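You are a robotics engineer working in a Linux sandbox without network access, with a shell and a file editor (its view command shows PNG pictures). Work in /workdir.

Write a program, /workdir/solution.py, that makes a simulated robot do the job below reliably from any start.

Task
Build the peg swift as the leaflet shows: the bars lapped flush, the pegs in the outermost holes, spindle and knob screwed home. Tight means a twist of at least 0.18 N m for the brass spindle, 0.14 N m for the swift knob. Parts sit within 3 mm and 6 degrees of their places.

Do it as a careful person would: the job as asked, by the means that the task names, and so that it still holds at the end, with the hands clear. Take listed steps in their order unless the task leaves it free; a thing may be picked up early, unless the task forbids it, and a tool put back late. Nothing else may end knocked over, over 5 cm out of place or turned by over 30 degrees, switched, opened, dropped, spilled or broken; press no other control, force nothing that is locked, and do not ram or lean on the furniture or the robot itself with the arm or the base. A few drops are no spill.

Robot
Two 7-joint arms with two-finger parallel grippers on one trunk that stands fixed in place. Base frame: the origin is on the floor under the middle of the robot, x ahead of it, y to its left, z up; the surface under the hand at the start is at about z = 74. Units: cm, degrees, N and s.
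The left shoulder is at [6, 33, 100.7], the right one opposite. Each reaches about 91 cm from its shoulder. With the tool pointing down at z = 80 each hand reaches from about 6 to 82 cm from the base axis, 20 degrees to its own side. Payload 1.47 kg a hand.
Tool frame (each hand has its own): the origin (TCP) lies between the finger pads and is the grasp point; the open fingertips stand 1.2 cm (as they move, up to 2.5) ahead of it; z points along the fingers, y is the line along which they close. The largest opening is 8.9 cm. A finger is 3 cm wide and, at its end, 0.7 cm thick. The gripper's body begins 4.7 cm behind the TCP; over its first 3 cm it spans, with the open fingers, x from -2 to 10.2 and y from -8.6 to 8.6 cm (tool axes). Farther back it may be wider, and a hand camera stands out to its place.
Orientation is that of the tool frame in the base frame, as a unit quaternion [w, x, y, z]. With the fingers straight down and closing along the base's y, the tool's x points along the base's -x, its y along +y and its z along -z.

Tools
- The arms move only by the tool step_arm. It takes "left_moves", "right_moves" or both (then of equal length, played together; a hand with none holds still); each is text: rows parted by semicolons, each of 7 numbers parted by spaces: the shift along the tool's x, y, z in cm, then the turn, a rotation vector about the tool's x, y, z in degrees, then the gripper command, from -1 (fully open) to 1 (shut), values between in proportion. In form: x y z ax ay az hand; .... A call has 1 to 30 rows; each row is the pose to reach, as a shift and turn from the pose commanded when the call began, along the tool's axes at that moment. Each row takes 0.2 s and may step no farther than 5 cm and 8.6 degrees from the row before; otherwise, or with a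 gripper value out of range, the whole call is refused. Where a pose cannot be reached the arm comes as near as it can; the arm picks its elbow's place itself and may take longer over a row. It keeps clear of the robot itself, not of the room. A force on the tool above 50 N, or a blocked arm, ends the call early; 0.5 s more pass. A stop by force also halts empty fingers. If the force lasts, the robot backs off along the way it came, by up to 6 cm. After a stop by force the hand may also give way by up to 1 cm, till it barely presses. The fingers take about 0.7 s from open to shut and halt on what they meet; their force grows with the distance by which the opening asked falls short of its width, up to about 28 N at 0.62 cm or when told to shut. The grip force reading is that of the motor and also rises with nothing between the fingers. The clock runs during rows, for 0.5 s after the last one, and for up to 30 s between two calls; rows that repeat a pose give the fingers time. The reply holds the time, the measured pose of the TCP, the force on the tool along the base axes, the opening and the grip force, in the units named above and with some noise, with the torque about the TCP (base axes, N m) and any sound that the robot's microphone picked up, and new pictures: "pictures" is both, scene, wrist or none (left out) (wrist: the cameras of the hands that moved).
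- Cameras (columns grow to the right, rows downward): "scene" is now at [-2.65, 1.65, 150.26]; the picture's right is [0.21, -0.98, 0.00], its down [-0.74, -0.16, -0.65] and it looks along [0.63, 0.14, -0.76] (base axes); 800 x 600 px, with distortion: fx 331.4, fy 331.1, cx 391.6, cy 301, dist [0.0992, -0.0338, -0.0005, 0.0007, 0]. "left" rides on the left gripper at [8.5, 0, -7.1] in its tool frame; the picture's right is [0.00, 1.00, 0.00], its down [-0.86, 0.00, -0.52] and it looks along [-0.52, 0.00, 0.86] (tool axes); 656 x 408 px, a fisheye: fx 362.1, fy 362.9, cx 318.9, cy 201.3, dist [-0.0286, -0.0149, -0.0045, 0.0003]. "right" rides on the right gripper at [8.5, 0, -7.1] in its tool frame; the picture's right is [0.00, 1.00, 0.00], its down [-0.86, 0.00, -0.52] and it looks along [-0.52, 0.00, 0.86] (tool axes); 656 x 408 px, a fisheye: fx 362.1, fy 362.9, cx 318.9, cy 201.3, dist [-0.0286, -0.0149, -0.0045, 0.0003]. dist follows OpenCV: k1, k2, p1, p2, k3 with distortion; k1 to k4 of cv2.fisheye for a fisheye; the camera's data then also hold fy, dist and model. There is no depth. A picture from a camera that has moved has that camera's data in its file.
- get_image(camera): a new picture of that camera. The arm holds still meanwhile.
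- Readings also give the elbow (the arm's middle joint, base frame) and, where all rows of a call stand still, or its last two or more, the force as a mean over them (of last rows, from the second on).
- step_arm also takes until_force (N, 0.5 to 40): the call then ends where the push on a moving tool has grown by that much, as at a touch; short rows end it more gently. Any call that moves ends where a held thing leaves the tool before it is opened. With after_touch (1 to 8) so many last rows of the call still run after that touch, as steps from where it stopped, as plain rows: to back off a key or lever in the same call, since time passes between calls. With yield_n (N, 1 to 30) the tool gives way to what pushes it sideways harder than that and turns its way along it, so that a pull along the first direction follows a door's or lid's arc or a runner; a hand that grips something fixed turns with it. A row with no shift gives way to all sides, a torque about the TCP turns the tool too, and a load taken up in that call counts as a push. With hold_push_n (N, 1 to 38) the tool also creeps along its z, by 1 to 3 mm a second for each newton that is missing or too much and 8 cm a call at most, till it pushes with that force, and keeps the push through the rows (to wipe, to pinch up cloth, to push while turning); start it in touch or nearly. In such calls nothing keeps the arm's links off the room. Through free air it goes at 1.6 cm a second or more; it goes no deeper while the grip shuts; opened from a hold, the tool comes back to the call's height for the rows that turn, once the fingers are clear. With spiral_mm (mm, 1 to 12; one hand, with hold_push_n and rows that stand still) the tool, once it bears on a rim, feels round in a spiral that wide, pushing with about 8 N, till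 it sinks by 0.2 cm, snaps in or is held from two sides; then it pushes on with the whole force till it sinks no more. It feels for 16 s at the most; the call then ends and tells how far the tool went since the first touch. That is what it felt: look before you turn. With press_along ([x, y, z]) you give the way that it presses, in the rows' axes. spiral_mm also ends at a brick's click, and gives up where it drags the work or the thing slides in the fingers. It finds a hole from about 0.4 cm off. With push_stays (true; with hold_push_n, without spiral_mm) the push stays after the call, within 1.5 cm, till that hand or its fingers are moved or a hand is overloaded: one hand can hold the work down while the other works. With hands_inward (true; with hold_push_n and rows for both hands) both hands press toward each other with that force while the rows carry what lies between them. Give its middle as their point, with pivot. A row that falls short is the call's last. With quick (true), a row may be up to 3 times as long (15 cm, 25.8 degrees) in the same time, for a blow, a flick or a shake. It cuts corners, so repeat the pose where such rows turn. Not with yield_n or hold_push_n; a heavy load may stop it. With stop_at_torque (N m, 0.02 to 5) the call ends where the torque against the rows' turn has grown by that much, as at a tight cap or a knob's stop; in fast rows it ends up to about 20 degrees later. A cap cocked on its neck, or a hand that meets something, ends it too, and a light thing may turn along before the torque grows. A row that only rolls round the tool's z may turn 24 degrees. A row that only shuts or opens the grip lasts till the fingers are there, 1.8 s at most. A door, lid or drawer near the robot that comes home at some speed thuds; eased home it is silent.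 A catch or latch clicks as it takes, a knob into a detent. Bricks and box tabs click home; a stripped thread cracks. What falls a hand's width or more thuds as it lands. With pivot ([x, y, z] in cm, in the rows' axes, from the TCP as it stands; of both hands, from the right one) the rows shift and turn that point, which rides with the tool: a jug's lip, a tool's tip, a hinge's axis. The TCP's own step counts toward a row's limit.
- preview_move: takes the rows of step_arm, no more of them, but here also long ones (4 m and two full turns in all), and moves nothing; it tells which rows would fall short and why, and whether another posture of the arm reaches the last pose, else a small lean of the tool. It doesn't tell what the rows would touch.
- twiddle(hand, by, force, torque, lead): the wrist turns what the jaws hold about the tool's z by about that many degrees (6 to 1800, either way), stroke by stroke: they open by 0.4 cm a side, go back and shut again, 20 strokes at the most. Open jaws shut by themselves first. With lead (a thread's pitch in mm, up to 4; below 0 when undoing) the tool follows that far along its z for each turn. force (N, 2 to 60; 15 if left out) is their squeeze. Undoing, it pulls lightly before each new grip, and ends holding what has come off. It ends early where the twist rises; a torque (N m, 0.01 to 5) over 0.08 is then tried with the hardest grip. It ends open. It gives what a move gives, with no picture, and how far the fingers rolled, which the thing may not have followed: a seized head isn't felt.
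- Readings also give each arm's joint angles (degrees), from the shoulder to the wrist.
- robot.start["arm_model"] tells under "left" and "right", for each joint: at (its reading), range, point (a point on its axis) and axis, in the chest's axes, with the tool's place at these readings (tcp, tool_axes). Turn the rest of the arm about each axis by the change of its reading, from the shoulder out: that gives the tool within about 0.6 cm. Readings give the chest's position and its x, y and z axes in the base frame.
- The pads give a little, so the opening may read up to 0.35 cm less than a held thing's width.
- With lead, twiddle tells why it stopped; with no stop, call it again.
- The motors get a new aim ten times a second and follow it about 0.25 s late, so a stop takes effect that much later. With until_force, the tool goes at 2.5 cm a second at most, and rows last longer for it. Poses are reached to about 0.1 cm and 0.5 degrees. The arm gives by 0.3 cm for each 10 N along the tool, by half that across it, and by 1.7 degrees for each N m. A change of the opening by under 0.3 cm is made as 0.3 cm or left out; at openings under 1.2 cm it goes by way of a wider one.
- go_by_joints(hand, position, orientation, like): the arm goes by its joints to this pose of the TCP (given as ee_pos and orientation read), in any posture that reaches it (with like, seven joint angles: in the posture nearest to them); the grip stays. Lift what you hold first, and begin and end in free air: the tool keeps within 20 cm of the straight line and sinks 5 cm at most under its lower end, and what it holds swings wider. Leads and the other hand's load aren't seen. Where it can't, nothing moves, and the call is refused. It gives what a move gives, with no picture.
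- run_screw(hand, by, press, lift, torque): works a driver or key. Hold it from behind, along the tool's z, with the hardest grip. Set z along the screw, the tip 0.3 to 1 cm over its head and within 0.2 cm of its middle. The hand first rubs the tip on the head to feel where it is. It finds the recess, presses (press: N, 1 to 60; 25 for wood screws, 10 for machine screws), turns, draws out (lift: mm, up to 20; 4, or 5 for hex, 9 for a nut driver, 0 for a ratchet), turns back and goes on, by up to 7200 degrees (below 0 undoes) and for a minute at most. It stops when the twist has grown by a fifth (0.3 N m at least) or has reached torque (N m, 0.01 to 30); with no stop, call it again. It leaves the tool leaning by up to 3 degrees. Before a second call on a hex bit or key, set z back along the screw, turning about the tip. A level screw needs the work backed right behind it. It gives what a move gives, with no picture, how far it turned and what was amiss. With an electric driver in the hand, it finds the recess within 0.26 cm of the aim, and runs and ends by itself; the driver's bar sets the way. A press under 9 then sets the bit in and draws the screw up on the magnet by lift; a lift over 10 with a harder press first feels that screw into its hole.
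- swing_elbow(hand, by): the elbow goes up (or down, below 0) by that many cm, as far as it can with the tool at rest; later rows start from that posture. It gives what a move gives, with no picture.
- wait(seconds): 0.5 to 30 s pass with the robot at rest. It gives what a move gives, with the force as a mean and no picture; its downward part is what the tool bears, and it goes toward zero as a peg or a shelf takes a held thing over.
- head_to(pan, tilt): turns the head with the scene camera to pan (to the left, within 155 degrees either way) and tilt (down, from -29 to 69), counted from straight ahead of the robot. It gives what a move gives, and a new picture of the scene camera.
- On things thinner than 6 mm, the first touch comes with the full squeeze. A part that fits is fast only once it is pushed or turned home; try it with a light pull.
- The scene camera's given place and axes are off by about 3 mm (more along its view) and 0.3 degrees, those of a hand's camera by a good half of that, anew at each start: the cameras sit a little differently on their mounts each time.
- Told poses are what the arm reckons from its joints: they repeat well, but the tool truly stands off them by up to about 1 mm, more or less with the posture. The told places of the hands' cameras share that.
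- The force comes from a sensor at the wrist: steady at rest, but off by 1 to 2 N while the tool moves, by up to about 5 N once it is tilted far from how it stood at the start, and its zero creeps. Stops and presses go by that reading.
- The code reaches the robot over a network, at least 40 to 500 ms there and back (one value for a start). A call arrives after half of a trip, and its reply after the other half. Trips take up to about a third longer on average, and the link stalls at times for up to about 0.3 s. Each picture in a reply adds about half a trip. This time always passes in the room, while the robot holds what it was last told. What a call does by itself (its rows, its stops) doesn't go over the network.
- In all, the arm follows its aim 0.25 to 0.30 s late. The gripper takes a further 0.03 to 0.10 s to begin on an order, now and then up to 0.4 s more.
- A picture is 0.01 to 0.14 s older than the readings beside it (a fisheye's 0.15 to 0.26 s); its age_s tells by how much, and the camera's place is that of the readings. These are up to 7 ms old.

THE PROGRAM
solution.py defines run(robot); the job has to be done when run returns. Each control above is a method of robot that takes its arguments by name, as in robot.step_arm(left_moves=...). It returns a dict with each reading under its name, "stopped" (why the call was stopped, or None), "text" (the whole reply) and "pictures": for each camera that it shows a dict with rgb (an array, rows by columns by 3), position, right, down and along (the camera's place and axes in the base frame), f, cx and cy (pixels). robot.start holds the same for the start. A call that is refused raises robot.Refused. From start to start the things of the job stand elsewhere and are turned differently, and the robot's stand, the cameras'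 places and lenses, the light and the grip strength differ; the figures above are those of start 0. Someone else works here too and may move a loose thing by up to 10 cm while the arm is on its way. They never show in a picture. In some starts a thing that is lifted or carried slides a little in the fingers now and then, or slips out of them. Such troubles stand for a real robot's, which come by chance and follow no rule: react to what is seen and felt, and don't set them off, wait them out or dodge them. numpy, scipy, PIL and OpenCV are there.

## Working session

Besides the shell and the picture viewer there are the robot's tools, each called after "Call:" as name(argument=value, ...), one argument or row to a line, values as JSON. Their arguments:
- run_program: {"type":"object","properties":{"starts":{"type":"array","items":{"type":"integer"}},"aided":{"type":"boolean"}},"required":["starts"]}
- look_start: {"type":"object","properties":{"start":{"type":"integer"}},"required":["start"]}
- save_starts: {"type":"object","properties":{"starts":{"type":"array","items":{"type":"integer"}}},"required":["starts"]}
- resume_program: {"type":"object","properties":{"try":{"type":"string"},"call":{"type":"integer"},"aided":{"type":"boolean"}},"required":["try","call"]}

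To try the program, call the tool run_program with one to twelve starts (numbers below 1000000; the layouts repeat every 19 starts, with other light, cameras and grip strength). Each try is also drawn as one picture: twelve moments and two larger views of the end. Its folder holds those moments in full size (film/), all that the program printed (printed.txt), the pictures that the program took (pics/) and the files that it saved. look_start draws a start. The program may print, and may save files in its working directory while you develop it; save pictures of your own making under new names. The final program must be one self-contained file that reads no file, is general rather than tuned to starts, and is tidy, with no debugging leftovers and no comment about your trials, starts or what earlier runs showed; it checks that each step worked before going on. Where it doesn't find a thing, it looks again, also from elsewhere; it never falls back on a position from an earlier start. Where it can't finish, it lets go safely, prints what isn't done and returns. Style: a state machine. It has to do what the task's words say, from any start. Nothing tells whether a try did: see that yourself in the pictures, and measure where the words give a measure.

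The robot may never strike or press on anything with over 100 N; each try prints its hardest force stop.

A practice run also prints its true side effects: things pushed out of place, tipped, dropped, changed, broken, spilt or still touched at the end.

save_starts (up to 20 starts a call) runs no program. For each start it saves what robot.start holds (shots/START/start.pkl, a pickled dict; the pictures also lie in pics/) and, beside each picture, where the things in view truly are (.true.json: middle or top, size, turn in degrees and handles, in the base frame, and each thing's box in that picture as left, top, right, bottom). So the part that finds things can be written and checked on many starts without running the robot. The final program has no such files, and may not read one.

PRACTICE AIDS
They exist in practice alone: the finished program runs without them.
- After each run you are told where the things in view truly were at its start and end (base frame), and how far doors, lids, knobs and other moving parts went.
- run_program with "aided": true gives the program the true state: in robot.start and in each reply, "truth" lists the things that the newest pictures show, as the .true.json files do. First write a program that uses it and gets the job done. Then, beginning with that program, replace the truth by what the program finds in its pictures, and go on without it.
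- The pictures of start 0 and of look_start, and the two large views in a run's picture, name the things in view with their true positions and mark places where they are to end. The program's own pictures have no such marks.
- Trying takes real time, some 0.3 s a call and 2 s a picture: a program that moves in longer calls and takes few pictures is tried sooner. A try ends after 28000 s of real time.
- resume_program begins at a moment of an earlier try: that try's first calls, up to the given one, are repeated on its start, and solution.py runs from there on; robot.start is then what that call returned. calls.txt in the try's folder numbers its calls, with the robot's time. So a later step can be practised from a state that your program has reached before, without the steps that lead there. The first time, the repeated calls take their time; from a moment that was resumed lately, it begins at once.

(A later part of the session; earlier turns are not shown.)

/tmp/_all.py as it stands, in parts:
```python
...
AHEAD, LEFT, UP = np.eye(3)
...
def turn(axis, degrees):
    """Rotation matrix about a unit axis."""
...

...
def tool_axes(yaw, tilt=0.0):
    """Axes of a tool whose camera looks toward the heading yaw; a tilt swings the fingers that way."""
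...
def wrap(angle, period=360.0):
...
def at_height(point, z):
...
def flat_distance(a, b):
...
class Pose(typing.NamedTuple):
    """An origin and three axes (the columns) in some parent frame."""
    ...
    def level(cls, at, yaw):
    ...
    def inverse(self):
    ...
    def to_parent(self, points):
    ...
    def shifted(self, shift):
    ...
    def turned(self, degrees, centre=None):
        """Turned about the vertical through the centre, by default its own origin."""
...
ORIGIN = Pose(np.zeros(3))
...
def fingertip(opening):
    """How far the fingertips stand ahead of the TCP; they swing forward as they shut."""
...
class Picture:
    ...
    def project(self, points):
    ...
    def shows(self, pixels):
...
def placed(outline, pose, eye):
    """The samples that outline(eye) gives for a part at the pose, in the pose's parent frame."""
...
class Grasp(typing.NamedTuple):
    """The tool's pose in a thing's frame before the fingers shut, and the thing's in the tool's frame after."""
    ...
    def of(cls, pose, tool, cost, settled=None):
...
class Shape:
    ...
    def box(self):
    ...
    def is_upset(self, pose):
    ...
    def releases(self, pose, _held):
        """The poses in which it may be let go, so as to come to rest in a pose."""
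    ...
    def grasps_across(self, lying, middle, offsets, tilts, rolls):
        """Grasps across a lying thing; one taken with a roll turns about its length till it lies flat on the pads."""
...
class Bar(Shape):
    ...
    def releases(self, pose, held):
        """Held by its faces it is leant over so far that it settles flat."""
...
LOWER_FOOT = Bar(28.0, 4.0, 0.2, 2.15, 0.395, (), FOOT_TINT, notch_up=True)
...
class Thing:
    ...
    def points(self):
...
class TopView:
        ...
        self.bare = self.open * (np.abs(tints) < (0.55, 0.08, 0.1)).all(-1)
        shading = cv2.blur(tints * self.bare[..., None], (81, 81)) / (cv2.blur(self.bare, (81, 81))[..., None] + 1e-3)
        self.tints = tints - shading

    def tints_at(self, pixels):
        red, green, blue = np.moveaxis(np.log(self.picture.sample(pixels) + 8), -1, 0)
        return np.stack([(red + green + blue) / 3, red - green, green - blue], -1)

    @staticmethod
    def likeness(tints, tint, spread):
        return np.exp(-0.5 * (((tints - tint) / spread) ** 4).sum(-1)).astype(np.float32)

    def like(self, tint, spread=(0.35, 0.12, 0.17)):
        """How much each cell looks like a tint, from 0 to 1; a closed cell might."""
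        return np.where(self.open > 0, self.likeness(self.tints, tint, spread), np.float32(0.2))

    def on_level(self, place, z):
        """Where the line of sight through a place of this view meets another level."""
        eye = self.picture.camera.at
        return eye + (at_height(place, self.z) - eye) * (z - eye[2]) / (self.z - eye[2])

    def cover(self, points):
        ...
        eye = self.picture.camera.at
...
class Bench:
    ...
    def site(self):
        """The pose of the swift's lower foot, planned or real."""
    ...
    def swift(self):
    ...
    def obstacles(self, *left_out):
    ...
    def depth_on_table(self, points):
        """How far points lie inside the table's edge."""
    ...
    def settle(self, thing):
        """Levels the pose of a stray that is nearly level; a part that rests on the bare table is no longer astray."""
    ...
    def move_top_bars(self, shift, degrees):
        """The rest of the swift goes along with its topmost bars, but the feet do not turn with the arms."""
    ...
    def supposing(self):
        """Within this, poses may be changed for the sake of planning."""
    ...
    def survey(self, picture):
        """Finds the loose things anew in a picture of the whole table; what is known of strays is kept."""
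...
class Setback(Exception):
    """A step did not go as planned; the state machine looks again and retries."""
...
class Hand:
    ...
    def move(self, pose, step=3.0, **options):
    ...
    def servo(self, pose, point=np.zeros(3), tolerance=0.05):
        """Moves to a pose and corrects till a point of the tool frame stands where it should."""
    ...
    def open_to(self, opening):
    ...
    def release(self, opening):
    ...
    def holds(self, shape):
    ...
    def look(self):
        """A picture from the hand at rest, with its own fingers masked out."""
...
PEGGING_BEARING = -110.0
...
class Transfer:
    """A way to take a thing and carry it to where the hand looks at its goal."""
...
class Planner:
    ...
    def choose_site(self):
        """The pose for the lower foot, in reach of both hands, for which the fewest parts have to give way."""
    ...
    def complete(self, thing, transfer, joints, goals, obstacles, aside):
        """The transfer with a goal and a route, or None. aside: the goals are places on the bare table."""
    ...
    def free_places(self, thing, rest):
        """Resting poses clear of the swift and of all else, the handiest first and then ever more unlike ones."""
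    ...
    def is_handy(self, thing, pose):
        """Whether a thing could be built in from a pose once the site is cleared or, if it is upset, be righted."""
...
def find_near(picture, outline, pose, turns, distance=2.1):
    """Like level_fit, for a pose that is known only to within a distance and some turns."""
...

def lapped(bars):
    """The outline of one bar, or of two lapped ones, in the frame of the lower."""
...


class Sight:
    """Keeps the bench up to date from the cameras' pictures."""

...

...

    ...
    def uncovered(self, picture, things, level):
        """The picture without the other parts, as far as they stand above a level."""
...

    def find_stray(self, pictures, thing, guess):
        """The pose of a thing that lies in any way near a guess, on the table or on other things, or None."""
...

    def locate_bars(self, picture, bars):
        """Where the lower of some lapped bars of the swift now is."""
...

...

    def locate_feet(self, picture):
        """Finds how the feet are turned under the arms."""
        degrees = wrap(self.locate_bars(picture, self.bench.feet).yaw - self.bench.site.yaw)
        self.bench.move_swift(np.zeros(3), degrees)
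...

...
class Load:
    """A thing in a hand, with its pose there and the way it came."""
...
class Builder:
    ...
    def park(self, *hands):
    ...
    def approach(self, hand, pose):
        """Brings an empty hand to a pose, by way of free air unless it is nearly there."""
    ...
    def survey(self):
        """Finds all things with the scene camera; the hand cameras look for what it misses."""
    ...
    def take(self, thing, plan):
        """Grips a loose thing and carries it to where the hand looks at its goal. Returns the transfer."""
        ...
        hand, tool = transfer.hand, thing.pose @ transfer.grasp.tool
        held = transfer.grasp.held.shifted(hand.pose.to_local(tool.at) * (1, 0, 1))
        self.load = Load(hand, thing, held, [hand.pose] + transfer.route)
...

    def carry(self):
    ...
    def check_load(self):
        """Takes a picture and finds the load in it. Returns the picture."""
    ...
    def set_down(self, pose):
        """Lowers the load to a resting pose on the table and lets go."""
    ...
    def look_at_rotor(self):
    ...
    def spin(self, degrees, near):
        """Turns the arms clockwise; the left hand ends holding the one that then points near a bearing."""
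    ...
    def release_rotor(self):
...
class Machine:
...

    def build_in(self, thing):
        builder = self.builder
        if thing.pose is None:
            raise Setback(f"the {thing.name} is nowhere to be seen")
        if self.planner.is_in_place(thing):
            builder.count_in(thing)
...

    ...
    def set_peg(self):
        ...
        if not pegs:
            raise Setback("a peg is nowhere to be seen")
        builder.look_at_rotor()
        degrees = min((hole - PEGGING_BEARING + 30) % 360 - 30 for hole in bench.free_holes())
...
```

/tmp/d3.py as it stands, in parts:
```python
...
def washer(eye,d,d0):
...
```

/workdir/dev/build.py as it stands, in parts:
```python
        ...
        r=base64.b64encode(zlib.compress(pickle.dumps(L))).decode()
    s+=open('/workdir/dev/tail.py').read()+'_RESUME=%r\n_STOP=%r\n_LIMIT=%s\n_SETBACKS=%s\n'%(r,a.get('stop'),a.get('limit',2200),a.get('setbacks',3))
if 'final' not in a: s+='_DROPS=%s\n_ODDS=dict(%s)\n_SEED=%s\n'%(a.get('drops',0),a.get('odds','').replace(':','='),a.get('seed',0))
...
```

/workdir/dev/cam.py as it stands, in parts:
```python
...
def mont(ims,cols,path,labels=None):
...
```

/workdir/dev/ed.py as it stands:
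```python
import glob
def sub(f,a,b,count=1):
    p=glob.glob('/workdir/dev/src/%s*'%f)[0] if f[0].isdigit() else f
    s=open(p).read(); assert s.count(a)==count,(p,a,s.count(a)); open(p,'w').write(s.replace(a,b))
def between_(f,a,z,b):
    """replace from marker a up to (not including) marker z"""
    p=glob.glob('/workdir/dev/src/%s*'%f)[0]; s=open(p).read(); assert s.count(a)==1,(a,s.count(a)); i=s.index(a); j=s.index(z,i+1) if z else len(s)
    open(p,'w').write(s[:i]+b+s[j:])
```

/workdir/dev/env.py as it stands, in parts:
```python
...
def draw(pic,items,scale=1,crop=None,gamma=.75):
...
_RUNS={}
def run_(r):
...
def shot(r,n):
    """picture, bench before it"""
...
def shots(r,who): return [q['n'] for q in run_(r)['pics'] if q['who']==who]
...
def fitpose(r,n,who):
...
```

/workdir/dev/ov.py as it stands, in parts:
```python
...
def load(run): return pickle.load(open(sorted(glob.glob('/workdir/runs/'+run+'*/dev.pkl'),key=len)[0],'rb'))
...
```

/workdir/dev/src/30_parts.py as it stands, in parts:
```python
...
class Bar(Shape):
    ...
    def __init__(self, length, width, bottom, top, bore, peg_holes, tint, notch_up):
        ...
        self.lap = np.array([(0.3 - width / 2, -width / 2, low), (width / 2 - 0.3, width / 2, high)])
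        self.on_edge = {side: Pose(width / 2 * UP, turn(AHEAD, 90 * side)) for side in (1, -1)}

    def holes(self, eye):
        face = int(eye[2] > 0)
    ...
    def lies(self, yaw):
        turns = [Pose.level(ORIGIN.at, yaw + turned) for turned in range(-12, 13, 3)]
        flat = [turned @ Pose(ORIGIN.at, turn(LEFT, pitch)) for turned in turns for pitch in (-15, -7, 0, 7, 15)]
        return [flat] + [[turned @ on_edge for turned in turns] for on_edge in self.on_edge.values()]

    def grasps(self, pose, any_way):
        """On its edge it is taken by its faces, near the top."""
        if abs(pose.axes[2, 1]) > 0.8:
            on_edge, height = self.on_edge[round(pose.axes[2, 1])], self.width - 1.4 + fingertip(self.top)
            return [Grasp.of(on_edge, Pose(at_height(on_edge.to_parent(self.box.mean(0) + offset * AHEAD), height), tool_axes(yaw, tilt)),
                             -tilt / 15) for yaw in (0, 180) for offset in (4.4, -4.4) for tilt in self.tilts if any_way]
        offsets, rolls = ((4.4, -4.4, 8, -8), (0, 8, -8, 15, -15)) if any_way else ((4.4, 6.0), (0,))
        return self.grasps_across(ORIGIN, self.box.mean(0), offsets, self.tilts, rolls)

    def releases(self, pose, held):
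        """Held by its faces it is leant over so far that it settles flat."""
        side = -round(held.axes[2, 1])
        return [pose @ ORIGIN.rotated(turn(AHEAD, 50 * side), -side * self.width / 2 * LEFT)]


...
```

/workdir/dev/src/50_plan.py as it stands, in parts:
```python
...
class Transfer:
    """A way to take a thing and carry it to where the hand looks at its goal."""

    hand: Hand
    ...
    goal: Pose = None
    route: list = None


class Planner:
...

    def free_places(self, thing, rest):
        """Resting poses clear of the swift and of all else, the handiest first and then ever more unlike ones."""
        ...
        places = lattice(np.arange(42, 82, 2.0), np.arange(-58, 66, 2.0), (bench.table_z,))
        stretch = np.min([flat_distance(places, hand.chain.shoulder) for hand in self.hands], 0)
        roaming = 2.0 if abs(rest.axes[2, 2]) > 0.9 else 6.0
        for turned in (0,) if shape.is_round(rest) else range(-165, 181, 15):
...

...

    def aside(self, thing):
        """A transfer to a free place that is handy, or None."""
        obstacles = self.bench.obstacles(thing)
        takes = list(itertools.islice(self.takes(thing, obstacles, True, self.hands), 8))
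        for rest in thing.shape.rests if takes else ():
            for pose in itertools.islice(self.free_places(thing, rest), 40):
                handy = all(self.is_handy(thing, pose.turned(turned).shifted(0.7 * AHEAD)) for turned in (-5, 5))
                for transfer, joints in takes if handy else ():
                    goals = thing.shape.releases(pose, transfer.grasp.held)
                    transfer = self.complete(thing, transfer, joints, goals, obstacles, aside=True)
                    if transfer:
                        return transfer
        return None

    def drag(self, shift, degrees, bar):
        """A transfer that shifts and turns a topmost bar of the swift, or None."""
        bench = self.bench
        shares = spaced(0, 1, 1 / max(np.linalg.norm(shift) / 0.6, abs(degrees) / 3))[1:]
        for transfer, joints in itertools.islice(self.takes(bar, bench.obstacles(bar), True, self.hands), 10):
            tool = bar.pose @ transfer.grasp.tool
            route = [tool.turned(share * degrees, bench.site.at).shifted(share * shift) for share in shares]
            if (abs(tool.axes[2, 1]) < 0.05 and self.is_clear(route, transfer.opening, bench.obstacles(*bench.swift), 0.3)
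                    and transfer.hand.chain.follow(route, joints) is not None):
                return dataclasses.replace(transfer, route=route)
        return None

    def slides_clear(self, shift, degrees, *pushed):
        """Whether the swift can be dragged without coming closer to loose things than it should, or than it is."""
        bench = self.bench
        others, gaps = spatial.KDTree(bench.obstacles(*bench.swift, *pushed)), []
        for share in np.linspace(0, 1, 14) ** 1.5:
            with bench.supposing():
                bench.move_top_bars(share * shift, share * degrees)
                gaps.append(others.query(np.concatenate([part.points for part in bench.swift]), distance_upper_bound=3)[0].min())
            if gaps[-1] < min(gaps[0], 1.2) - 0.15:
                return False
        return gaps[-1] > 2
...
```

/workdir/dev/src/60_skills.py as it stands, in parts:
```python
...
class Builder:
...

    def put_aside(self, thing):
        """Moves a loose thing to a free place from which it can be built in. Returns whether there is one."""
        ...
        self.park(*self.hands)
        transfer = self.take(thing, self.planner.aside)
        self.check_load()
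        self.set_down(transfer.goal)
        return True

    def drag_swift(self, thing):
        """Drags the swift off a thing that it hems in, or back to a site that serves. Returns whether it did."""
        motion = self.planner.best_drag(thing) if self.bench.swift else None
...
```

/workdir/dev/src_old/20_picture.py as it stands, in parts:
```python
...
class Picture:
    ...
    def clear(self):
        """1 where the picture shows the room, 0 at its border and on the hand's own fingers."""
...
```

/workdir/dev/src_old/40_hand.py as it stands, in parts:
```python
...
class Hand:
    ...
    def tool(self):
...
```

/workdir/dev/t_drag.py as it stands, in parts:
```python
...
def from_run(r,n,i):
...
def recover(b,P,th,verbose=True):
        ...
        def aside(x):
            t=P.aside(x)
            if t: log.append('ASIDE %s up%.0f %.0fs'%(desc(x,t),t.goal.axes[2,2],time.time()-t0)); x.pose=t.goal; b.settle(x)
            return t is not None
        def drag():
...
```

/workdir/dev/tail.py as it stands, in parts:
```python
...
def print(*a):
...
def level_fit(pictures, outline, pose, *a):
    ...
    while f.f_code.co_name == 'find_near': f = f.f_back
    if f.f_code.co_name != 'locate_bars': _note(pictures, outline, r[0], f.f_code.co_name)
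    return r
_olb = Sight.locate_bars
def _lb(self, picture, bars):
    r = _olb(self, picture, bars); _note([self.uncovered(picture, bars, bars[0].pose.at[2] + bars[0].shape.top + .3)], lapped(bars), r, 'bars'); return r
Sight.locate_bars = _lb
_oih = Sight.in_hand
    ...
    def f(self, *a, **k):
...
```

View /tmp/a.png

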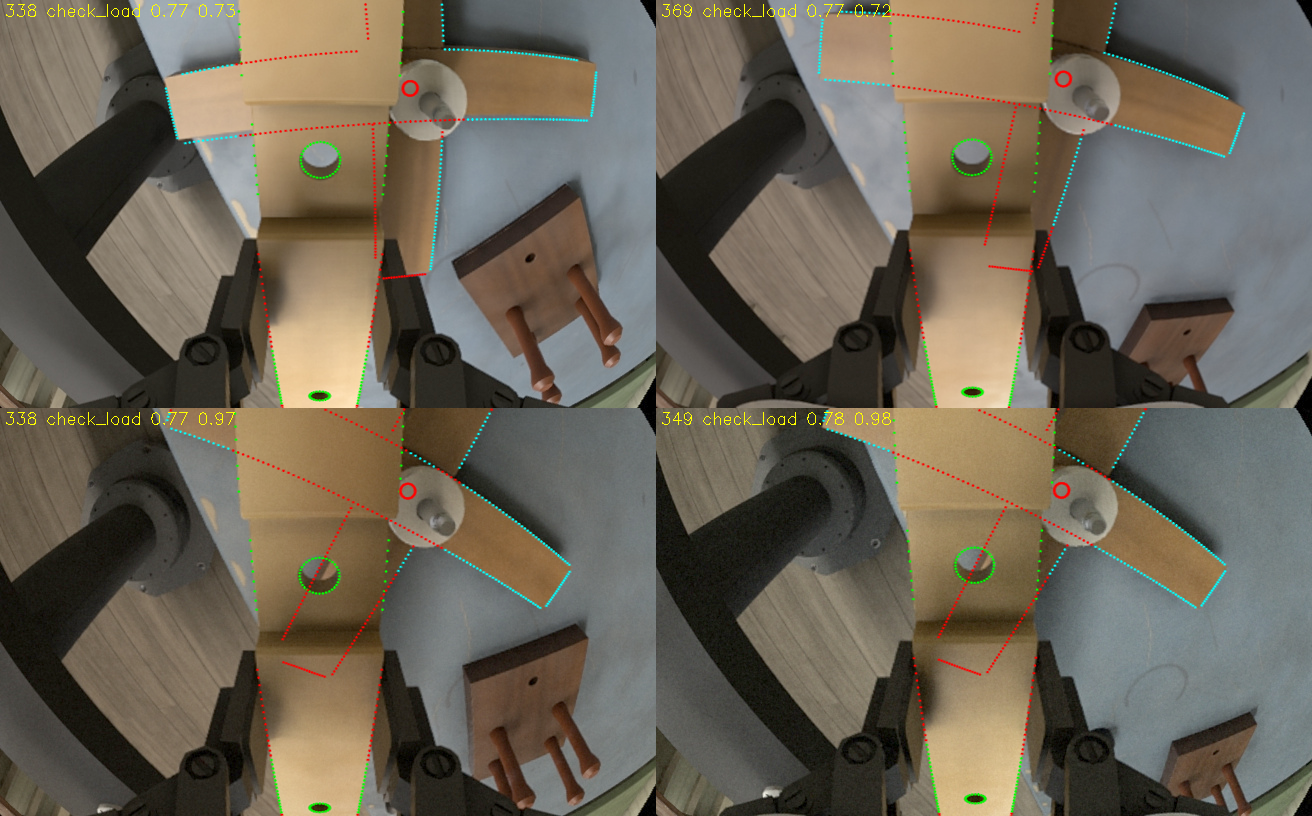

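```bash
cd /workdir && python - <<'E'
exec(open('/workdir/dev/ed.py').read())
between_('60','def lapped(bars):','class Sight:','''def stacked(parts):
    """The outline of some bars with a last part on top of their middle, in the frame of the lowest."""
    def outline(eye):
        return np.concatenate([placed(part.shape.outline if part is parts[-1] else part.shape.sides,
                                      parts[0].pose.inverse() @ part.pose, eye) for part in parts])
    return outline


''')
between_('60','    def locate_bars(self, picture, bars):','    def locate_feet','''    def locate_stack(self, picture, parts):
        """Where the lowest of some stacked parts of the swift now is."""
        old, outline = parts[0].pose, stacked(parts)
        picture = self.uncovered(picture, parts, parts[-1].points[:, 2].max() + 0.3)
        pose, share = max(level_fit([picture], outline, old), find_near(picture, outline, old, range(-44, 45, 2)),
                          key=lambda found: found[1])
        if share < self.LEAST_SHARE:
            raise Setback("the swift is not where it was")
        return pose

    def locate_swift(self, picture):
        """Finds the swift by its topmost bars, and by the washer while that lies bare."""
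        bench = self.bench
        if bench.swift:
            parts = bench.top_bars + [bench.washer] * (bench.swift[-1] is bench.washer)
            old, pose = parts[0].pose, self.locate_stack(picture, parts)
            bench.move_top_bars(pose.at - old.at, wrap(pose.yaw - old.yaw))

''')
sub('60','self.locate_bars(picture, self.bench.feet)','self.locate_stack(picture, self.bench.feet)')
sub('60','''    def find_stray(self, pictures, thing, guess):''','''    @staticmethod
    def has_shifted(picture, bar):
        """Whether a bar's holes are missing from where they should show."""
        rims = placed(bar.shape.holes, bar.pose, picture.camera.at)[:, 0]
        in_view = picture.shows(picture.project(rims)).sum() > 30
        return in_view and level_fit([picture], bar.shape.holes, bar.pose, (0.2, 0.2, 0.05, 0.3))[1] < 0.25

    def find_stray(self, pictures, thing, guess):''')
sub('60','''        held = transfer.grasp.held.shifted(''','''        if isinstance(thing.shape, Bar) and not thing.astray and self.sight.has_shifted(hand.look(), thing):
            raise Setback(f"the {thing.name} has shifted between the fingers")
        held = transfer.grasp.held.shifted(''')
sub('70','''            raise Setback(f"the {thing.name} is nowhere to be seen")
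''','''            self.miss(f"the {thing.name}")
''')
sub('70','''            raise Setback("a peg is nowhere to be seen")
''','''            self.miss("a peg")
''')
sub('70','''    def build_in(self, thing):''','''    def miss(self, name):
        """Turns the arms, which may hide a lost part, before the next survey."""
        if self.bench.upper_arm.built:
            self.builder.look_at_rotor()
            self.builder.spin(40, PEGGING_BEARING + 180)
            self.builder.release_rotor()
        raise Setback(f"{name} is nowhere to be seen")

    def build_in(self, thing):''')
sub('/workdir/dev/tail.py','''_olb = Sight.locate_bars''','''_olb = Sight.locate_stack''')
sub('/workdir/dev/tail.py','''Sight.locate_bars = _lb''','''Sight.locate_stack = _lb''')
sub('/workdir/dev/tail.py',"""!= 'locate_bars'""","""!= 'locate_stack'""")
sub('/workdir/dev/tail.py','''bars[0].pose.at[2] + bars[0].shape.top + .3)], lapped(bars)''','''bars[-1].points[:, 2].max() + .3)], stacked(bars)''')
E
cat > /tmp/t3.py <<'E'
exec(open('/workdir/dev/env.py').read())
for i in range(38,50):
    r='036_start%d'%i
    for n in shots(r,'check_load'):
        p,b=shot(r,n); t=p.thing
        if t is b.lower_arm and b.washer.built and any(f['n']==n and f['who']=='bars' for f in run_(r)['fits']):
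            t.pose=p.tool@p.held; o=fitpose(r,n,'bars'); m=min(k for k in shots(r,'looks_seated') if k>n); e=fitpose(r,m,'bars')
            q=Sight(None,b,[]).locate_stack(p,b.top_bars+[b.washer]); print(i,n,(o.at-e.at)[:2],(q.at-e.at)[:2])
    _RUNS.clear()
E
python /tmp/t3.py; cat dev/t_plan.py
```

```text
38 446 [-0.11  0.03] [-0.11  0.03]
39 338 [-0.06  0.03] [0.01 0.27]
41 349 [-0.05 -0.01] [-0.04 -0.02]
42 339 [-0.05  0.01] [-0.04  0.  ]
43 261 [-0.03  0.01] [-0.03  0.01]
44 369 [ 0.05 -0.01] [ 0.05 -0.02]
45 313 [0.01 0.04] [0.02 0.04]
46 263 [-0.1  -0.07] [-0.11 -0.06]
47 365 [-0.    0.04] [-0.    0.04]
48 313 [-0.11 -0.02] [-0.11 -0.03]
49 338 [-0.05 -0.08] [-0.06 -0.07]
exec(open('/workdir/dev/env.py').read())
B=pickle.load(open('/workdir/dev/benches.pkl','rb'))
def mk(i):
    b=Bench(74.0); b.table_edges=B[i][1]
    for t,p in zip(b.things,B[i][0]): t.pose=Pose(*p)
    rig=Rig(types.SimpleNamespace(start=startof(i))); return b,Planner(b,[Hand(rig,'left'),Hand(rig,'right')])
def tilt(p): return math.degrees(math.acos(min(1,-p.axes[2,2])))
def desc(th,t):
    g=th.pose@t.grasp.tool; e=t.goal@t.grasp.held.inverse()
    return '%s:%s y%.0f t%.0f o%.1f>(%.0f,%.0f) y%.0f n%d'%(th.name,t.hand.name[0],wrap(g.yaw),tilt(g),t.opening-th.shape.width,*t.goal.at[:2],wrap(e.yaw),len(t.route))
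def plot(im,b,col):
    f=lambda p:np.stack([(90-p[...,1])*3.6,(112-p[...,0])*3.6],-1)
    for t in b.known(): cv2.polylines(im,[cv2.convexHull(f(t.points).astype(np.int32))],True,col,1)
    for e in b.table_edges[:0]: pass
    return f
def sim(i,perturb=None,verbose=True):
    b,P=mk(i); t0=time.time(); log=[]; im=np.full((290,600,3),255,np.uint8); ok=True; slow=0
    if perturb: perturb(b)
    f=plot(im,b,(170,170,170))
    im[::2,::2][np.abs(b.depth_on_table(np.stack(np.meshgrid(112-np.arange(0,290,2)/3.6,90-np.arange(0,600,2)/3.6,indexing='ij'),-1)))<.3]=0
    def shift(th):
        t=P.aside(th)
        if t is None: return False
        log.append('  SHIFT '+desc(th,t)); th.pose=t.goal; return True
    for th in b.parts+b.pegs:
        for k in range(12):
            t1=time.time()
            if not b.lower_foot.built: b.planned_site=P.choose_site()
            way=P.in_the_way(b.site,0.0 if b.lower_foot.built else 1.0)
            if any(shift(w) for w in way+P.out_of_reach()): slow=max(slow,time.time()-t1); continue
            if way:
                log.append('STUCK '+str([w.name for w in way])); ok=False; break
            if th is b.lower_foot: plot(im,b,(0,0,255))
            if th in b.pegs:
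                d=min((h-PEGGING_BEARING+30)%360-30 for h in b.free_holes()); b.turn_rotor(-d)
                for th2 in sorted([p for p in b.pegs if not p.built],key=lambda p:flat_distance(p.pose.at,P.hands[1].chain.shoulder)):
                    t=P.to_swift(th2)
                    if t: th.pose,th2.pose=th2.pose,th.pose; break
            else: t=P.to_swift(th)
            slow=max(slow,time.time()-t1)
            if t:
                log.append('  '+desc(th,t)); th.pose=t.goal.shifted((th.seat-th.rest)*UP); th.built=True; break
            if th in b.pegs or not shift(th): log.append('NOPLAN '+th.name); ok=False; break
        else: ok=False; log.append('LOOP')
        if not ok: break
    plot(im,b,(255,0,0)); cv2.circle(im,tuple(f(b.site.at).astype(int).tolist()),int(21.2*3.6),(0,160,0))
    print(i,'ok' if ok else 'FAIL '+log[-1],'site',b.site.at[:2],round(b.site.yaw),'shifts',[l.split(':')[0][8:] for l in log if 'SHIFT' in l],'%.0fs max %.0f'%(time.time()-t0,slow),flush=True)
    if verbose: print('\n'.join(log))
    return im
if __name__=='__main__':
    ids=[int(a) for a in sys.argv[1:]] or range(19)
    mont([sim(i,verbose=len(ids)<4) for i in ids],3,'/tmp/a.png',list(ids))
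```

```bash
cd /workdir && cat > /tmp/t3.py <<'E'
exec(open('/workdir/dev/env.py').read())
r='036_start39'; p,b=shot(r,338); p.thing.pose=p.tool@p.held; S=Sight(None,b,[]); parts=b.top_bars+[b.washer]
old,outline=parts[0].pose,stacked(parts); pic=S.uncovered(p,parts,parts[-1].points[:,2].max()+.3)
e=Pose(at_height(fitpose(r,351,'bars').at,old.at[2]),old.axes)
R=[level_fit([pic],outline,old),find_near(pic,outline,old,range(-44,45,2)),level_fit([pic],outline,e,reaches=(2,2))]
for q,s in R: print(q.at,q.yaw,s)
mont([draw(pic,[(outline,q)],scale=2,crop=(460,300)) for q,s in R[::2]],2,'/tmp/a.png')
E
python /tmp/t3.py; grep "fit bars" runs/036_start39/verbose.txt | head -18
```

```text
[55.2   5.04 74.03] 75.36057981354199 0.7297297297297297
[55.2   5.04 74.03] 75.36186384837467 0.7252252252252253
[55.14  4.8  74.03] 75.3591281986875 0.5945945945945946
   [171] fit bars share 0.94 -> [55.    5.06 74.01] 75.3 
   [189] fit bars share 0.91 -> [54.98  5.04 74.  ] 75.4 
   [199] fit bars share 0.91 -> [54.99  5.07 74.01] 75.4 
   [217] fit bars share 0.97 -> [55.06  5.13 74.03] 75.8 
   [228] fit bars share 1.00 -> [55.06  5.19 74.02] 75.7 
   [239] fit bars share 0.98 -> [55.    5.12 73.98] 75.4 
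   [248] fit bars share 0.98 -> [55.06  5.11 74.01] 75.4 
   [257] fit bars share 0.97 -> [55.08  5.09 74.01] 75.4 
   [266] fit bars share 0.98 -> [55.1   5.07 74.  ] 75.4 
   [276] fit bars share 0.97 -> [55.08  5.06 74.  ] 75.4 
   [291] fit bars share 0.99 -> [55.22  5.04 74.03] 75.3 
   [312] fit bars share 0.80 -> [55.21  5.05 74.02] 75.4 
   [320] fit bars share 0.86 -> [55.22  5.06 74.02] 75.3 
   [338] fit bars share 0.73 -> [55.13  4.79 74.03] 75.4 
   [351] fit bars share 0.96 -> [55.19  4.77 80.25] 70.3 
   [402] fit bars share 0.82 -> [55.2   4.68 80.19] 70.3 
   [411] fit bars share 0.93 -> [55.15  4.62 80.21] 70.5 
   [447] fit bars share 0.80 -> [55.17  4.68 80.2 ] 70.9 
```

View /tmp/a.png

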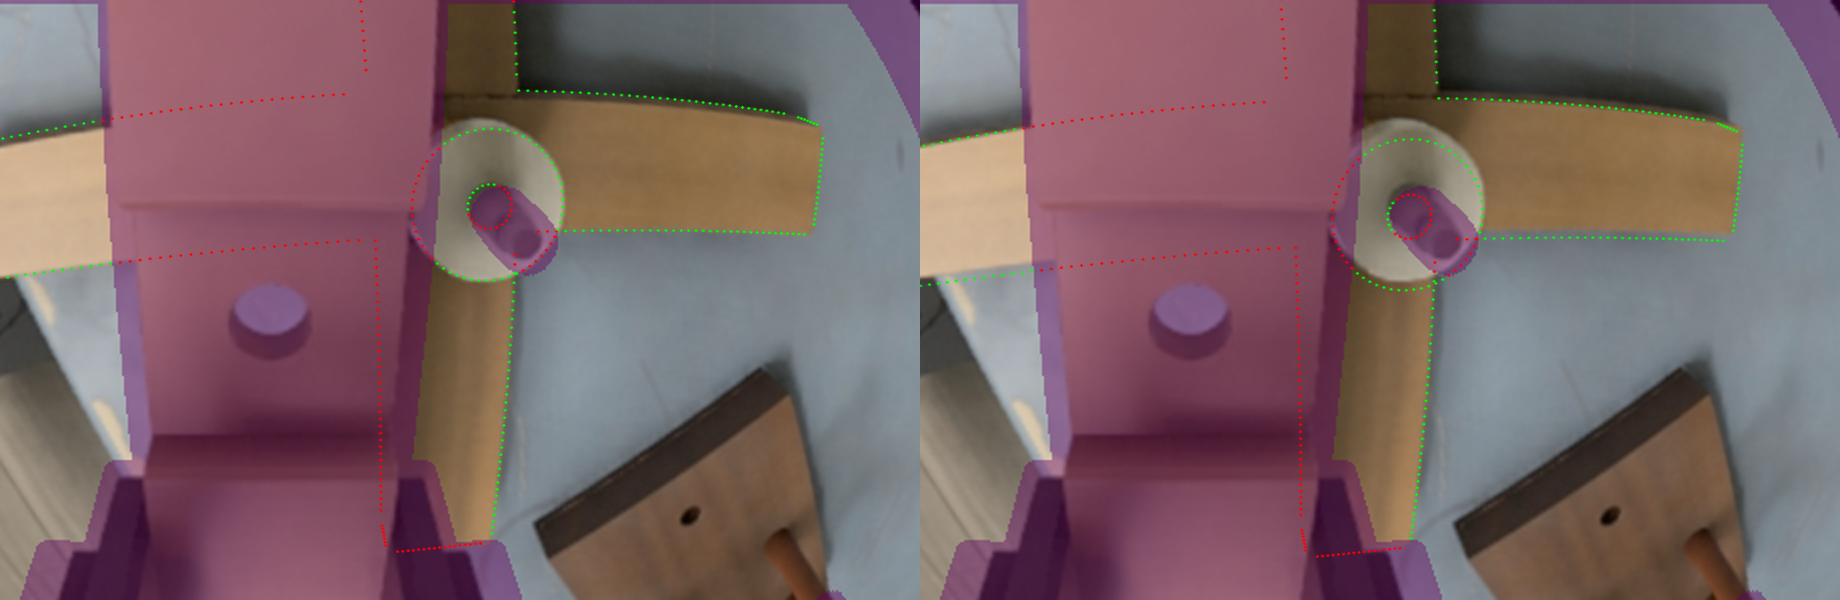

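```bash
cd /workdir && cat > dev/t_edge.py <<'E'
"""random bars on edge, planner only"""
exec(open('/workdir/dev/t_drag.py').read().split("if __name__=='__main__':\n    for r")[0])
R=[('036_start%d'%i,i%19) for i in range(38,50)]
rng=np.random.default_rng(int(sys.argv[1])); N=int(sys.argv[2])
b,P=from_run('036_start40',144,2); th=b.lower_foot; th.pose=Pose.level((56.56,5.69,b.table_z),0)@LOWER_FOOT.on_edge[1]; recover(b,P,th)
for k in range(N):
    st=['LOWER_FOOT','UPPER_FOOT','LOWER_ARM','UPPER_ARM'][k%4]
    while True:
        r,i=R[rng.integers(len(R))]; ns=[n for n,(s,_) in run_(r)['states'].items() if s==st]
        if ns: break
    n=ns[-1]; b,P=from_run(r,n,i); _RUNS[r]['pics']=None
    th=getattr(b,st.lower())
    if th.pose is None: continue
    if not b.swift: b.planned_site=P.choose_site()
    tree=spatial.KDTree(b.obstacles(th)); old=th.pose.at
    while True:
        c=b.site.at; c=c+(old-c)*rng.random()+rng.normal(0,4,3)
        th.pose=Pose.level(at_height(c,b.table_z),rng.uniform(0,360))@th.shape.on_edge[1]
        if tree.query(th.points)[0].min()>.8 and b.depth_on_table(th.points).min()>-2: break
    th.astray=True; at=th.pose.at; t0=time.time(); d=flat_distance(at,b.site.at)
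    log=recover(b,P,th,False)
    print(k,st,r,at[:2].round(),'r%.0f'%d,' | '.join(l[:28] for l in log),'%.0fs'%(time.time()-t0),flush=True)
E
timeout 560 python dev/t_edge.py 1 12
```

```text
ASIDE lower foot:l y0 t0 o2.0>(45,-30) y90 n19 up1 1s
ASIDE lower foot:r y90 t35 o2.0>(44,-30) y90 n9 up1 1s
OK lower foot:r y-90 t0 o2.0>(56,2) y-180 n17
0 LOWER_FOOT 036_start43 [ 74. -18.] r19 ASIDE lower foot:r y152 t0 o | FAIL 2s 2s
1 UPPER_FOOT 036_start44 [76. 29.] r30 ASIDE upper foot:l y91 t15 o | FAIL 0s 1s
2 LOWER_ARM 036_start48 [43. 33.] r24 ASIDE lower arm:l y-98 t0 o2 | ASIDE lower arm:l y-143 t35  | OK lower arm:l y-143 t0 o2.0 1s
3 UPPER_ARM 036_start44 [65. 30.] r28 ASIDE upper arm:l y-107 t0 o | ASIDE upper arm:l y-152 t38  | OK upper arm:l y-152 t0 o2.0 1s
4 LOWER_FOOT 036_start42 [63.  1.] r5 ASIDE lower foot:r y-81 t0 o | ASIDE lower foot:r y129 t35  | OK lower foot:r y129 t0 o2.0 2s
5 UPPER_FOOT 036_start41 [69.  9.] r21 ASIDE upper foot:l y68 t0 o2 | ASIDE upper foot:l y-142 t35 | OK upper foot:l y-142 t0 o2. 2s
6 LOWER_ARM 036_start42 [52. 37.] r36 ASIDE lower arm:l y-102 t0 o | ASIDE lower arm:l y93 t35 o2 | OK lower arm:l y-87 t0 o2.0> 1s
7 UPPER_ARM 036_start44 [65. 44.] r42 ASIDE upper arm:l y-158 t0 o | ASIDE upper arm:l y-143 t35  | OK upper arm:l y-143 t0 o2.0 1s
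8 LOWER_FOOT 036_start41 [ 75. -23.] r32 ASIDE lower foot:r y139 t0 o | ASIDE lower foot:r y169 t35  | OK lower foot:r y169 t0 o2.0 2s
9 UPPER_FOOT 036_start39 [63. 27.] r24 ASIDE upper foot:l y150 t0 o | ASIDE upper foot:l y135 t35  | OK upper foot:l y135 t0 o2.0 2s
10 LOWER_ARM 036_start38 [55. 33.] r23 ASIDE lower arm:l y-132 t0 o | ASIDE lower arm:l y-117 t35  | OK lower arm:l y-117 t0 o2.0 1s
11 UPPER_ARM 036_start46 [71.  9.] r19 DRAG [0. 0.] 20 serves True  | ASIDE upper arm:l y120 t0 o2 | ASIDE upper arm:l y135 t38 o | OK upper arm:l y-165 t0 o2.0 6s
```

```bash
cd /workdir && python - <<'E'
exec(open('/workdir/dev/ed.py').read())
sub('/workdir/dev/t_drag.py','x.pose=t.goal; b.settle(x)','x.pose=Pose.level(at_height(t.goal.at,b.table_z),t.goal.yaw) if isinstance(x.shape,Bar) else t.goal; b.settle(x)')
E
python dev/build.py resume=036_start40:144 stop=SPINDLE limit=4000 setbacks=4
```

```text
(340.5, 144, 'LOWER_FOOT')
2452 lines
```

Call:
resume_program(
  try="036_start40",
  call=144,
)

```text
start 40: the program ran to its end; ended at 511 s after 68 calls; force stops 0; side effects: none; picture: runs/037_start40/film.png
truly, at the start (base frame, cm): 
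truly, at the end (base frame, cm): lower swift foot middle [56.5, 2.1, 75.1], turned -180.0 degrees; swift cross foot middle [56.5, 2.1, 75.1], turned -90.0 degrees; nylon spacer middle [48.8, -11.8, 74.5], turned 110.0 degrees; swift arm middle [48.0, 28.9, 74.9], turned 90.0 degrees; swift arm middle [58.0, 48.0, 74.9], turned -87.0 degrees; swift peg middle [59.9, -24.7, 80.0], turned -89.0 degrees; swift peg middle [66.9, -24.6, 80.0], turned -89.0 degrees; swift peg middle [60.0, -30.7, 80.0], turned -89.0 degrees; swift peg middle [67.0, -30.6, 80.0], turned -89.0 degrees; brass spindle middle [51.6, -27.1, 75.5], turned 144.0 degrees; swift knob middle [64.1, -43.9, 75.1], turned -178.0 degrees
stopped on purpose
```

```bash
cd /workdir; cat runs/037_start40/verbose.txt | cut -c1-220
```

```text
== LOWER_FOOT at call 144
   [151] fit STRAY share 0.86 -> [56.35  6.76 74.09] -171.1 up [0.   0.02 1.  ]
   [151] fit STRAY share 0.45 -> [57.08  4.94 75.14] -171.1 up [0.   1.   0.01]
   [151] fit STRAY share 0.44 -> [56.77  7.27 75.31] -171.1 up [ 0.   -1.    0.02]
   [155] survey t 384 cpu 24 missing []
   [159] fit locate share 1.00 -> [56.38  6.8  74.05] 8.9 
   [167] feel left False tcp [60.72  7.48 76.71]
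   [169] grip lower foot left at [56.38  6.8  74.05] yaw 9 z [-0.01 -0.   -1.  ] open 4.00 held [4.4  0.   2.68] goal (array([56.5 ,  2.  , 74.05]), array([0., 0., 1.]))
   [170] fit has_shifted share 0.56 -> [56.29  6.85 74.15] 8.9 
   [173] fit in_hand share 0.76 -> [56.53  6.95 77.51] -180.2 moved [ 0.04  0.04 -0.  ] [ 0.03 -0.77 -0.15]
   [177] feel left True tcp [51.96  2.04 76.75] load z 0.05
   [180] fit bars share 0.99 -> [56.43  2.03 74.06] -180.1 
   [180] fit is_seated share 1.00 -> [56.44  2.03 74.09] -180.1 
   [180] is_seated lower foot True rise 0.04
Done: laying down the lower foot.
== UPPER_FOOT at call 183
   [184] survey t 447 cpu 30 missing []
   [188] fit locate share 0.99 -> [68.65 32.03 74.06] 78.3 
   [195] feel left False tcp [67.74 27.68 76.72]
   [197] grip upper foot left at [68.65 32.03 74.06] yaw -101 z [ 0. -0. -1.] open 4.00 held [4.4  0.   2.68] goal (array([56.43,  2.03, 74.05]), array([0., 0., 1.]))
   [198] fit has_shifted share 0.92 -> [68.66 32.07 74.15] 78.3 
   [201] fit in_hand share 0.67 -> [51.45  2.   79.14] -89.9 moved [-0.04  0.09  0.01] [ 0.05 -0.36  0.25]
   [201] fit bars share 0.97 -> [56.4   2.07 74.06] -180.1 
   [205] feel left True tcp [56.52  6.48 76.7 ] load z 0.03
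   [208] fit bars share 0.97 -> [56.47  2.08 74.06] -180.0 
   [208] fit is_seated share 0.94 -> [56.47  2.06 74.09] -90.0 
   [208] is_seated upper foot True rise 0.04
Done: lapping the upper foot over it.
== SPINDLE at call 211
stopped on purpose
```

```bash
cd /workdir && python - <<'E'
exec(open('/workdir/dev/ed.py').read())
sub('30','''        self.on_edge = {side: Pose(width / 2 * UP, turn(AHEAD, 90 * side)) for side in (1, -1)}
''','''        self.on_edge = {side: Pose(width / 2 * UP, turn(AHEAD, 90 * side)) for side in (1, -1)}
        self.on_back = Pose(top * UP, turn(AHEAD, 180))
''')
sub('30','''        flat = [turned @ Pose(ORIGIN.at, turn(LEFT, pitch)) for turned in turns for pitch in (-15, -7, 0, 7, 15)]
        return [flat] + [[turned @ on_edge for turned in turns] for on_edge in self.on_edge.values()]
''','''        slopes = [pose @ Pose(ORIGIN.at, turn(LEFT, pitch)) for pose in turns for pitch in (-15, -7, 0, 7, 15)]
        return [slopes, [pose @ self.on_back for pose in slopes], *([pose @ lie for pose in turns] for lie in self.on_edge.values())]
''')
between_('30','''        """On its edge it is taken by its faces, near the top."""''','''    def releases(self, pose, held):''','''        """On its edge it is taken by its faces, near the top."""
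        middle = self.box.mean(0)
        if not any_way:
            return [] if self.is_upset(pose) else self.grasps_across(ORIGIN, middle, (4.4, 6.0), self.tilts, (0,))
        if abs(pose.axes[2, 1]) > 0.8:
            lying, height = self.on_edge[round(pose.axes[2, 1])], self.width - 1.4 + fingertip(self.top)
            return [Grasp.of(lying, Pose(at_height(lying.to_parent(middle + x * AHEAD), height), tool_axes(yaw, tilt)), -tilt / 15)
                    for yaw in (0, 180) for x in (4.4, -4.4) for tilt in self.tilts]
        lying = ORIGIN if pose.axes[2, 2] > 0 else self.on_back
        return self.grasps_across(lying, middle, (4.4, -4.4, 8, -8), self.tilts, (0, 8, -8, 15, -15))

''')
sub('50','''    """A way to take a thing and carry it to where the hand looks at its goal."""
''','''    """A way to take a thing and carry it to where the hand looks at its goal; a sequel takes it on from there."""
''')
sub('50','''    route: list = None
''','''    route: list = None
    sequel: "Transfer" = None
''')
between_('50','''    def aside(self, thing):''','''    def drag(self, shift, degrees, bar):''','''    def aside(self, thing):
        """A transfer that gets a thing to a free place that is handy, or None."""
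        takes = list(itertools.islice(self.takes(thing, self.bench.obstacles(thing), True, self.hands), 8))
        if isinstance(thing.shape, Bar) and thing.pose.axes[2, 2] < -0.6:
            return next(filter(None, (self.handover(thing, *take, yaw) for take in takes for yaw in (0, 180))), None)
        return self.to_free_place(thing, takes)

    def to_free_place(self, thing, takes):
        obstacles = self.bench.obstacles(thing)
        for rest in thing.shape.rests if takes else ():
            for pose in itertools.islice(self.free_places(thing, rest, {transfer.hand for transfer, _ in takes}), 40):
                handy = all(self.is_handy(thing, pose.turned(turned).shifted(0.7 * AHEAD)) for turned in (-5, 5))
                for transfer, joints in takes if handy else ():
                    goals = thing.shape.releases(pose, transfer.grasp.held)
                    transfer = self.complete(thing, transfer, joints, goals, obstacles, aside=True)
                    if transfer:
                        return transfer
        return None

    def handover(self, bar, transfer, joints, yaw):
        """The transfer of a bar on its back to free air, where the other hand takes it by its faces, or None."""
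        shape, held = bar.shape, transfer.grasp.held
        taker, = (hand for hand in self.hands if hand is not transfer.hand)
        lean = turn(AHEAD, math.copysign(45, taker.chain.shoulder[1]))
        meeting = Pose(at_height((48, 0), self.free_air), lean @ turn(UP, yaw)) @ shape.on_back
        tool = (meeting @ held.inverse()).turned(180, meeting.to_parent(shape.box.mean(0))) @ Pose(-1.1 * UP)
        transfer = self.complete(bar, transfer, joints, [meeting], self.bench.obstacles(bar), aside=True)
        posture = taker.chain.posture(tool)
        if transfer is None or posture is None or held.at[0] < 4:
            return None
        with self.bench.supposing():
            bar.pose = meeting
            sequel = self.to_free_place(bar, [(Transfer(taker, Grasp.of(meeting, tool, 0), transfer.opening), posture)])
        return sequel and dataclasses.replace(transfer, sequel=sequel)

''')
sub('50','''    def free_places(self, thing, rest):''','''    def free_places(self, thing, rest, hands):''')
sub('50','''for hand in self.hands], 0)
        roaming''','''for hand in hands], 0)
        roaming''')
sub('60','''        transfer = self.take(thing, self.planner.aside)
        self.check_load()
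        self.set_down(transfer.goal)
        return True
''','''        transfer = self.take(thing, self.planner.aside)
        self.check_load()
        if transfer.sequel:
            self.hand_over(transfer.goal, transfer.sequel)
        self.set_down((transfer.sequel or transfer).goal)
        return True
''')
sub('60','''    def put_aside(self, thing):''','''    def hand_over(self, meeting, transfer):
        """Holds the load out for the other hand, which carries it on."""
        giver, taker, thing = self.load.hand, transfer.hand, self.load.thing
        tool = meeting @ transfer.grasp.tool
        taker.open_to(transfer.opening)
        self.approach(taker, tool.shifted(math.copysign(30, taker.chain.shoulder[1]) * LEFT + 5 * UP))
        giver.servo(meeting @ self.load.held.inverse())
        taker.move(tool @ Pose(-5 * UP))
        taker.servo(tool)
        taker.open_to(0)
        if not taker.holds(thing.shape):
            taker.release(transfer.opening)
            raise Setback(f"the {taker.name} hand missed the {thing.name}")
        self.load = Load(taker, thing, transfer.grasp.held, [taker.pose] + transfer.route)
        giver.release(transfer.opening)
        giver.move(giver.pose.shifted(math.copysign(25, giver.chain.shoulder[1]) * LEFT))
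        self.park(giver)
        self.carry()
        self.check_load()

    def put_aside(self, thing):''')
sub('/workdir/dev/t_drag.py','''            if t: log.append('ASIDE''','''            if t and t.sequel: log.append('HANDOVER'); x.pose=t.goal; t=t.sequel
            if t: log.append('ASIDE''')
sub('/workdir/dev/t_edge.py','@th.shape.on_edge[1]\n','@(th.shape.on_back if len(sys.argv)>3 else th.shape.on_edge[1])\n')
E
timeout 570 python dev/t_edge.py 1 16 back
```

```text
ASIDE lower foot:l y0 t0 o2.0>(45,-30) y90 n19 up1 1s
OK lower foot:r y-90 t0 o2.0>(56,2) y-180 n17
0 LOWER_FOOT 036_start43 [ 74. -18.] r19 FAIL 1s 1s
1 UPPER_FOOT 036_start44 [76. 29.] r30 FAIL 1s 1s
2 LOWER_ARM 036_start48 [42. 37.] r28 FAIL 1s 1s
3 UPPER_ARM 036_start44 [66. 38.] r37 FAIL 1s 1s
4 LOWER_FOOT 036_start49 [70.  8.] r13 FAIL 1s 1s
5 UPPER_FOOT 036_start44 [69.  4.] r8 FAIL 1s 1s
6 LOWER_ARM 036_start44 [65. 23.] r21 FAIL 1s 1s
7 UPPER_ARM 036_start48 [61. 40.] r28 FAIL 1s 1s
9 UPPER_FOOT 036_start39 [65. 13.] r13 FAIL 1s 1s
10 LOWER_ARM 036_start49 [48. 36.] r35 FAIL 1s 1s
11 UPPER_ARM 036_start43 [64. 17.] r21 DRAG [-2.5 -2.5] 0 serves Tr | FAIL 1s 3s
12 LOWER_FOOT 036_start46 [53. -1.] r2 FAIL 1s 1s
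13 UPPER_FOOT 036_start46 [61. 27.] r29 FAIL 1s 1s
14 LOWER_ARM 036_start47 [50. 40.] r34 FAIL 1s 1s
15 UPPER_ARM 036_start43 [55. 28.] r33 FAIL 1s 1s
```

```bash
cd /workdir && cat > /tmp/t4.py <<'E'
exec(open('/workdir/dev/t_drag.py').read().split("if __name__=='__main__':\n    for r")[0])
b,P=from_run('036_start40',144,2)
L,R=P.hands
for x in (40,48,56):
  for z in (92,99,106):
    for yaw in (0,180):
      for ax in (0,):
        out=[]
        for h,s in ((L,-1),(R,1)):
            A=turn(AHEAD,45*s)@tool_axes(yaw); tool=Pose(np.array([x+4.4*(1 if yaw==180 else -1)*-1,0,z])-2.5*A[:,2],A)
            j=h.chain.posture(tool); out.append(None if j is None else j.round())
        print(x,z,yaw,out, tool.axes[:,2], tool.axes[:,0])
E
python /tmp/t4.py
```

```text
40 92 0 [None, None] [ 0.    0.71 -0.71] [-1.  0.  0.]
40 92 180 [array([ 27., -17.,   7., 149.,  68.,  41., -18.]), array([ 27., -17.,   7., 149.,  68.,  41., -18.])] [ 0.    0.71 -0.71] [ 1. -0. -0.]
40 99 0 [None, None] [ 0.    0.71 -0.71] [-1.  0.  0.]
40 99 180 [array([ 26., -24.,   5., 145.,  58.,  48.,  -5.]), array([ 26., -24.,   5., 145.,  58.,  48.,  -5.])] [ 0.    0.71 -0.71] [ 1. -0. -0.]
40 106 0 [None, None] [ 0.    0.71 -0.71] [-1.  0.  0.]
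40 106 180 [array([ 25., -28.,   5., 138.,  51.,  56.,   5.]), array([ 25., -28.,   5., 138.,  51.,  56.,   5.])] [ 0.    0.71 -0.71] [ 1. -0. -0.]
48 92 0 [None, None] [ 0.    0.71 -0.71] [-1.  0.  0.]
48 92 180 [array([ 15.,  -3.,  12., 135.,  64.,  45., -20.]), array([ 15.,  -3.,  12., 135.,  64.,  45., -20.])] [ 0.    0.71 -0.71] [ 1. -0. -0.]
48 99 0 [None, None] [ 0.    0.71 -0.71] [-1.  0.  0.]
48 99 180 [array([ 16., -10.,   9., 131.,  57.,  52.,  -9.]), array([ 16., -10.,   9., 131.,  57.,  52.,  -9.])] [ 0.    0.71 -0.71] [ 1. -0. -0.]
48 106 0 [None, None] [ 0.    0.71 -0.71] [-1.  0.  0.]
48 106 180 [array([ 16., -14.,   7., 125.,  51.,  59.,  -0.]), array([ 16., -14.,   7., 125.,  51.,  59.,  -0.])] [ 0.    0.71 -0.71] [ 1. -0. -0.]
56 92 0 [None, None] [ 0.    0.71 -0.71] [-1.  0.  0.]
56 92 180 [array([  6.,  10.,  16., 120.,  57.,  47., -18.]), array([  6.,  10.,  16., 120.,  57.,  47., -17.])] [ 0.    0.71 -0.71] [ 1. -0. -0.]
56 99 0 [None, None] [ 0.    0.71 -0.71] [-1.  0.  0.]
56 99 180 [array([  8.,   4.,  13., 116.,  53.,  54.,  -9.]), array([  8.,   4.,  13., 116.,  53.,  54.,  -9.])] [ 0.    0.71 -0.71] [ 1. -0. -0.]
56 106 0 [None, None] [ 0.    0.71 -0.71] [-1.  0.  0.]
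56 106 180 [array([  9.,   1.,  11., 110.,  49.,  62.,  -1.]), array([  9.,   1.,  11., 109.,  49.,  62.,  -1.])] [ 0.    0.71 -0.71] [ 1. -0. -0.]
```

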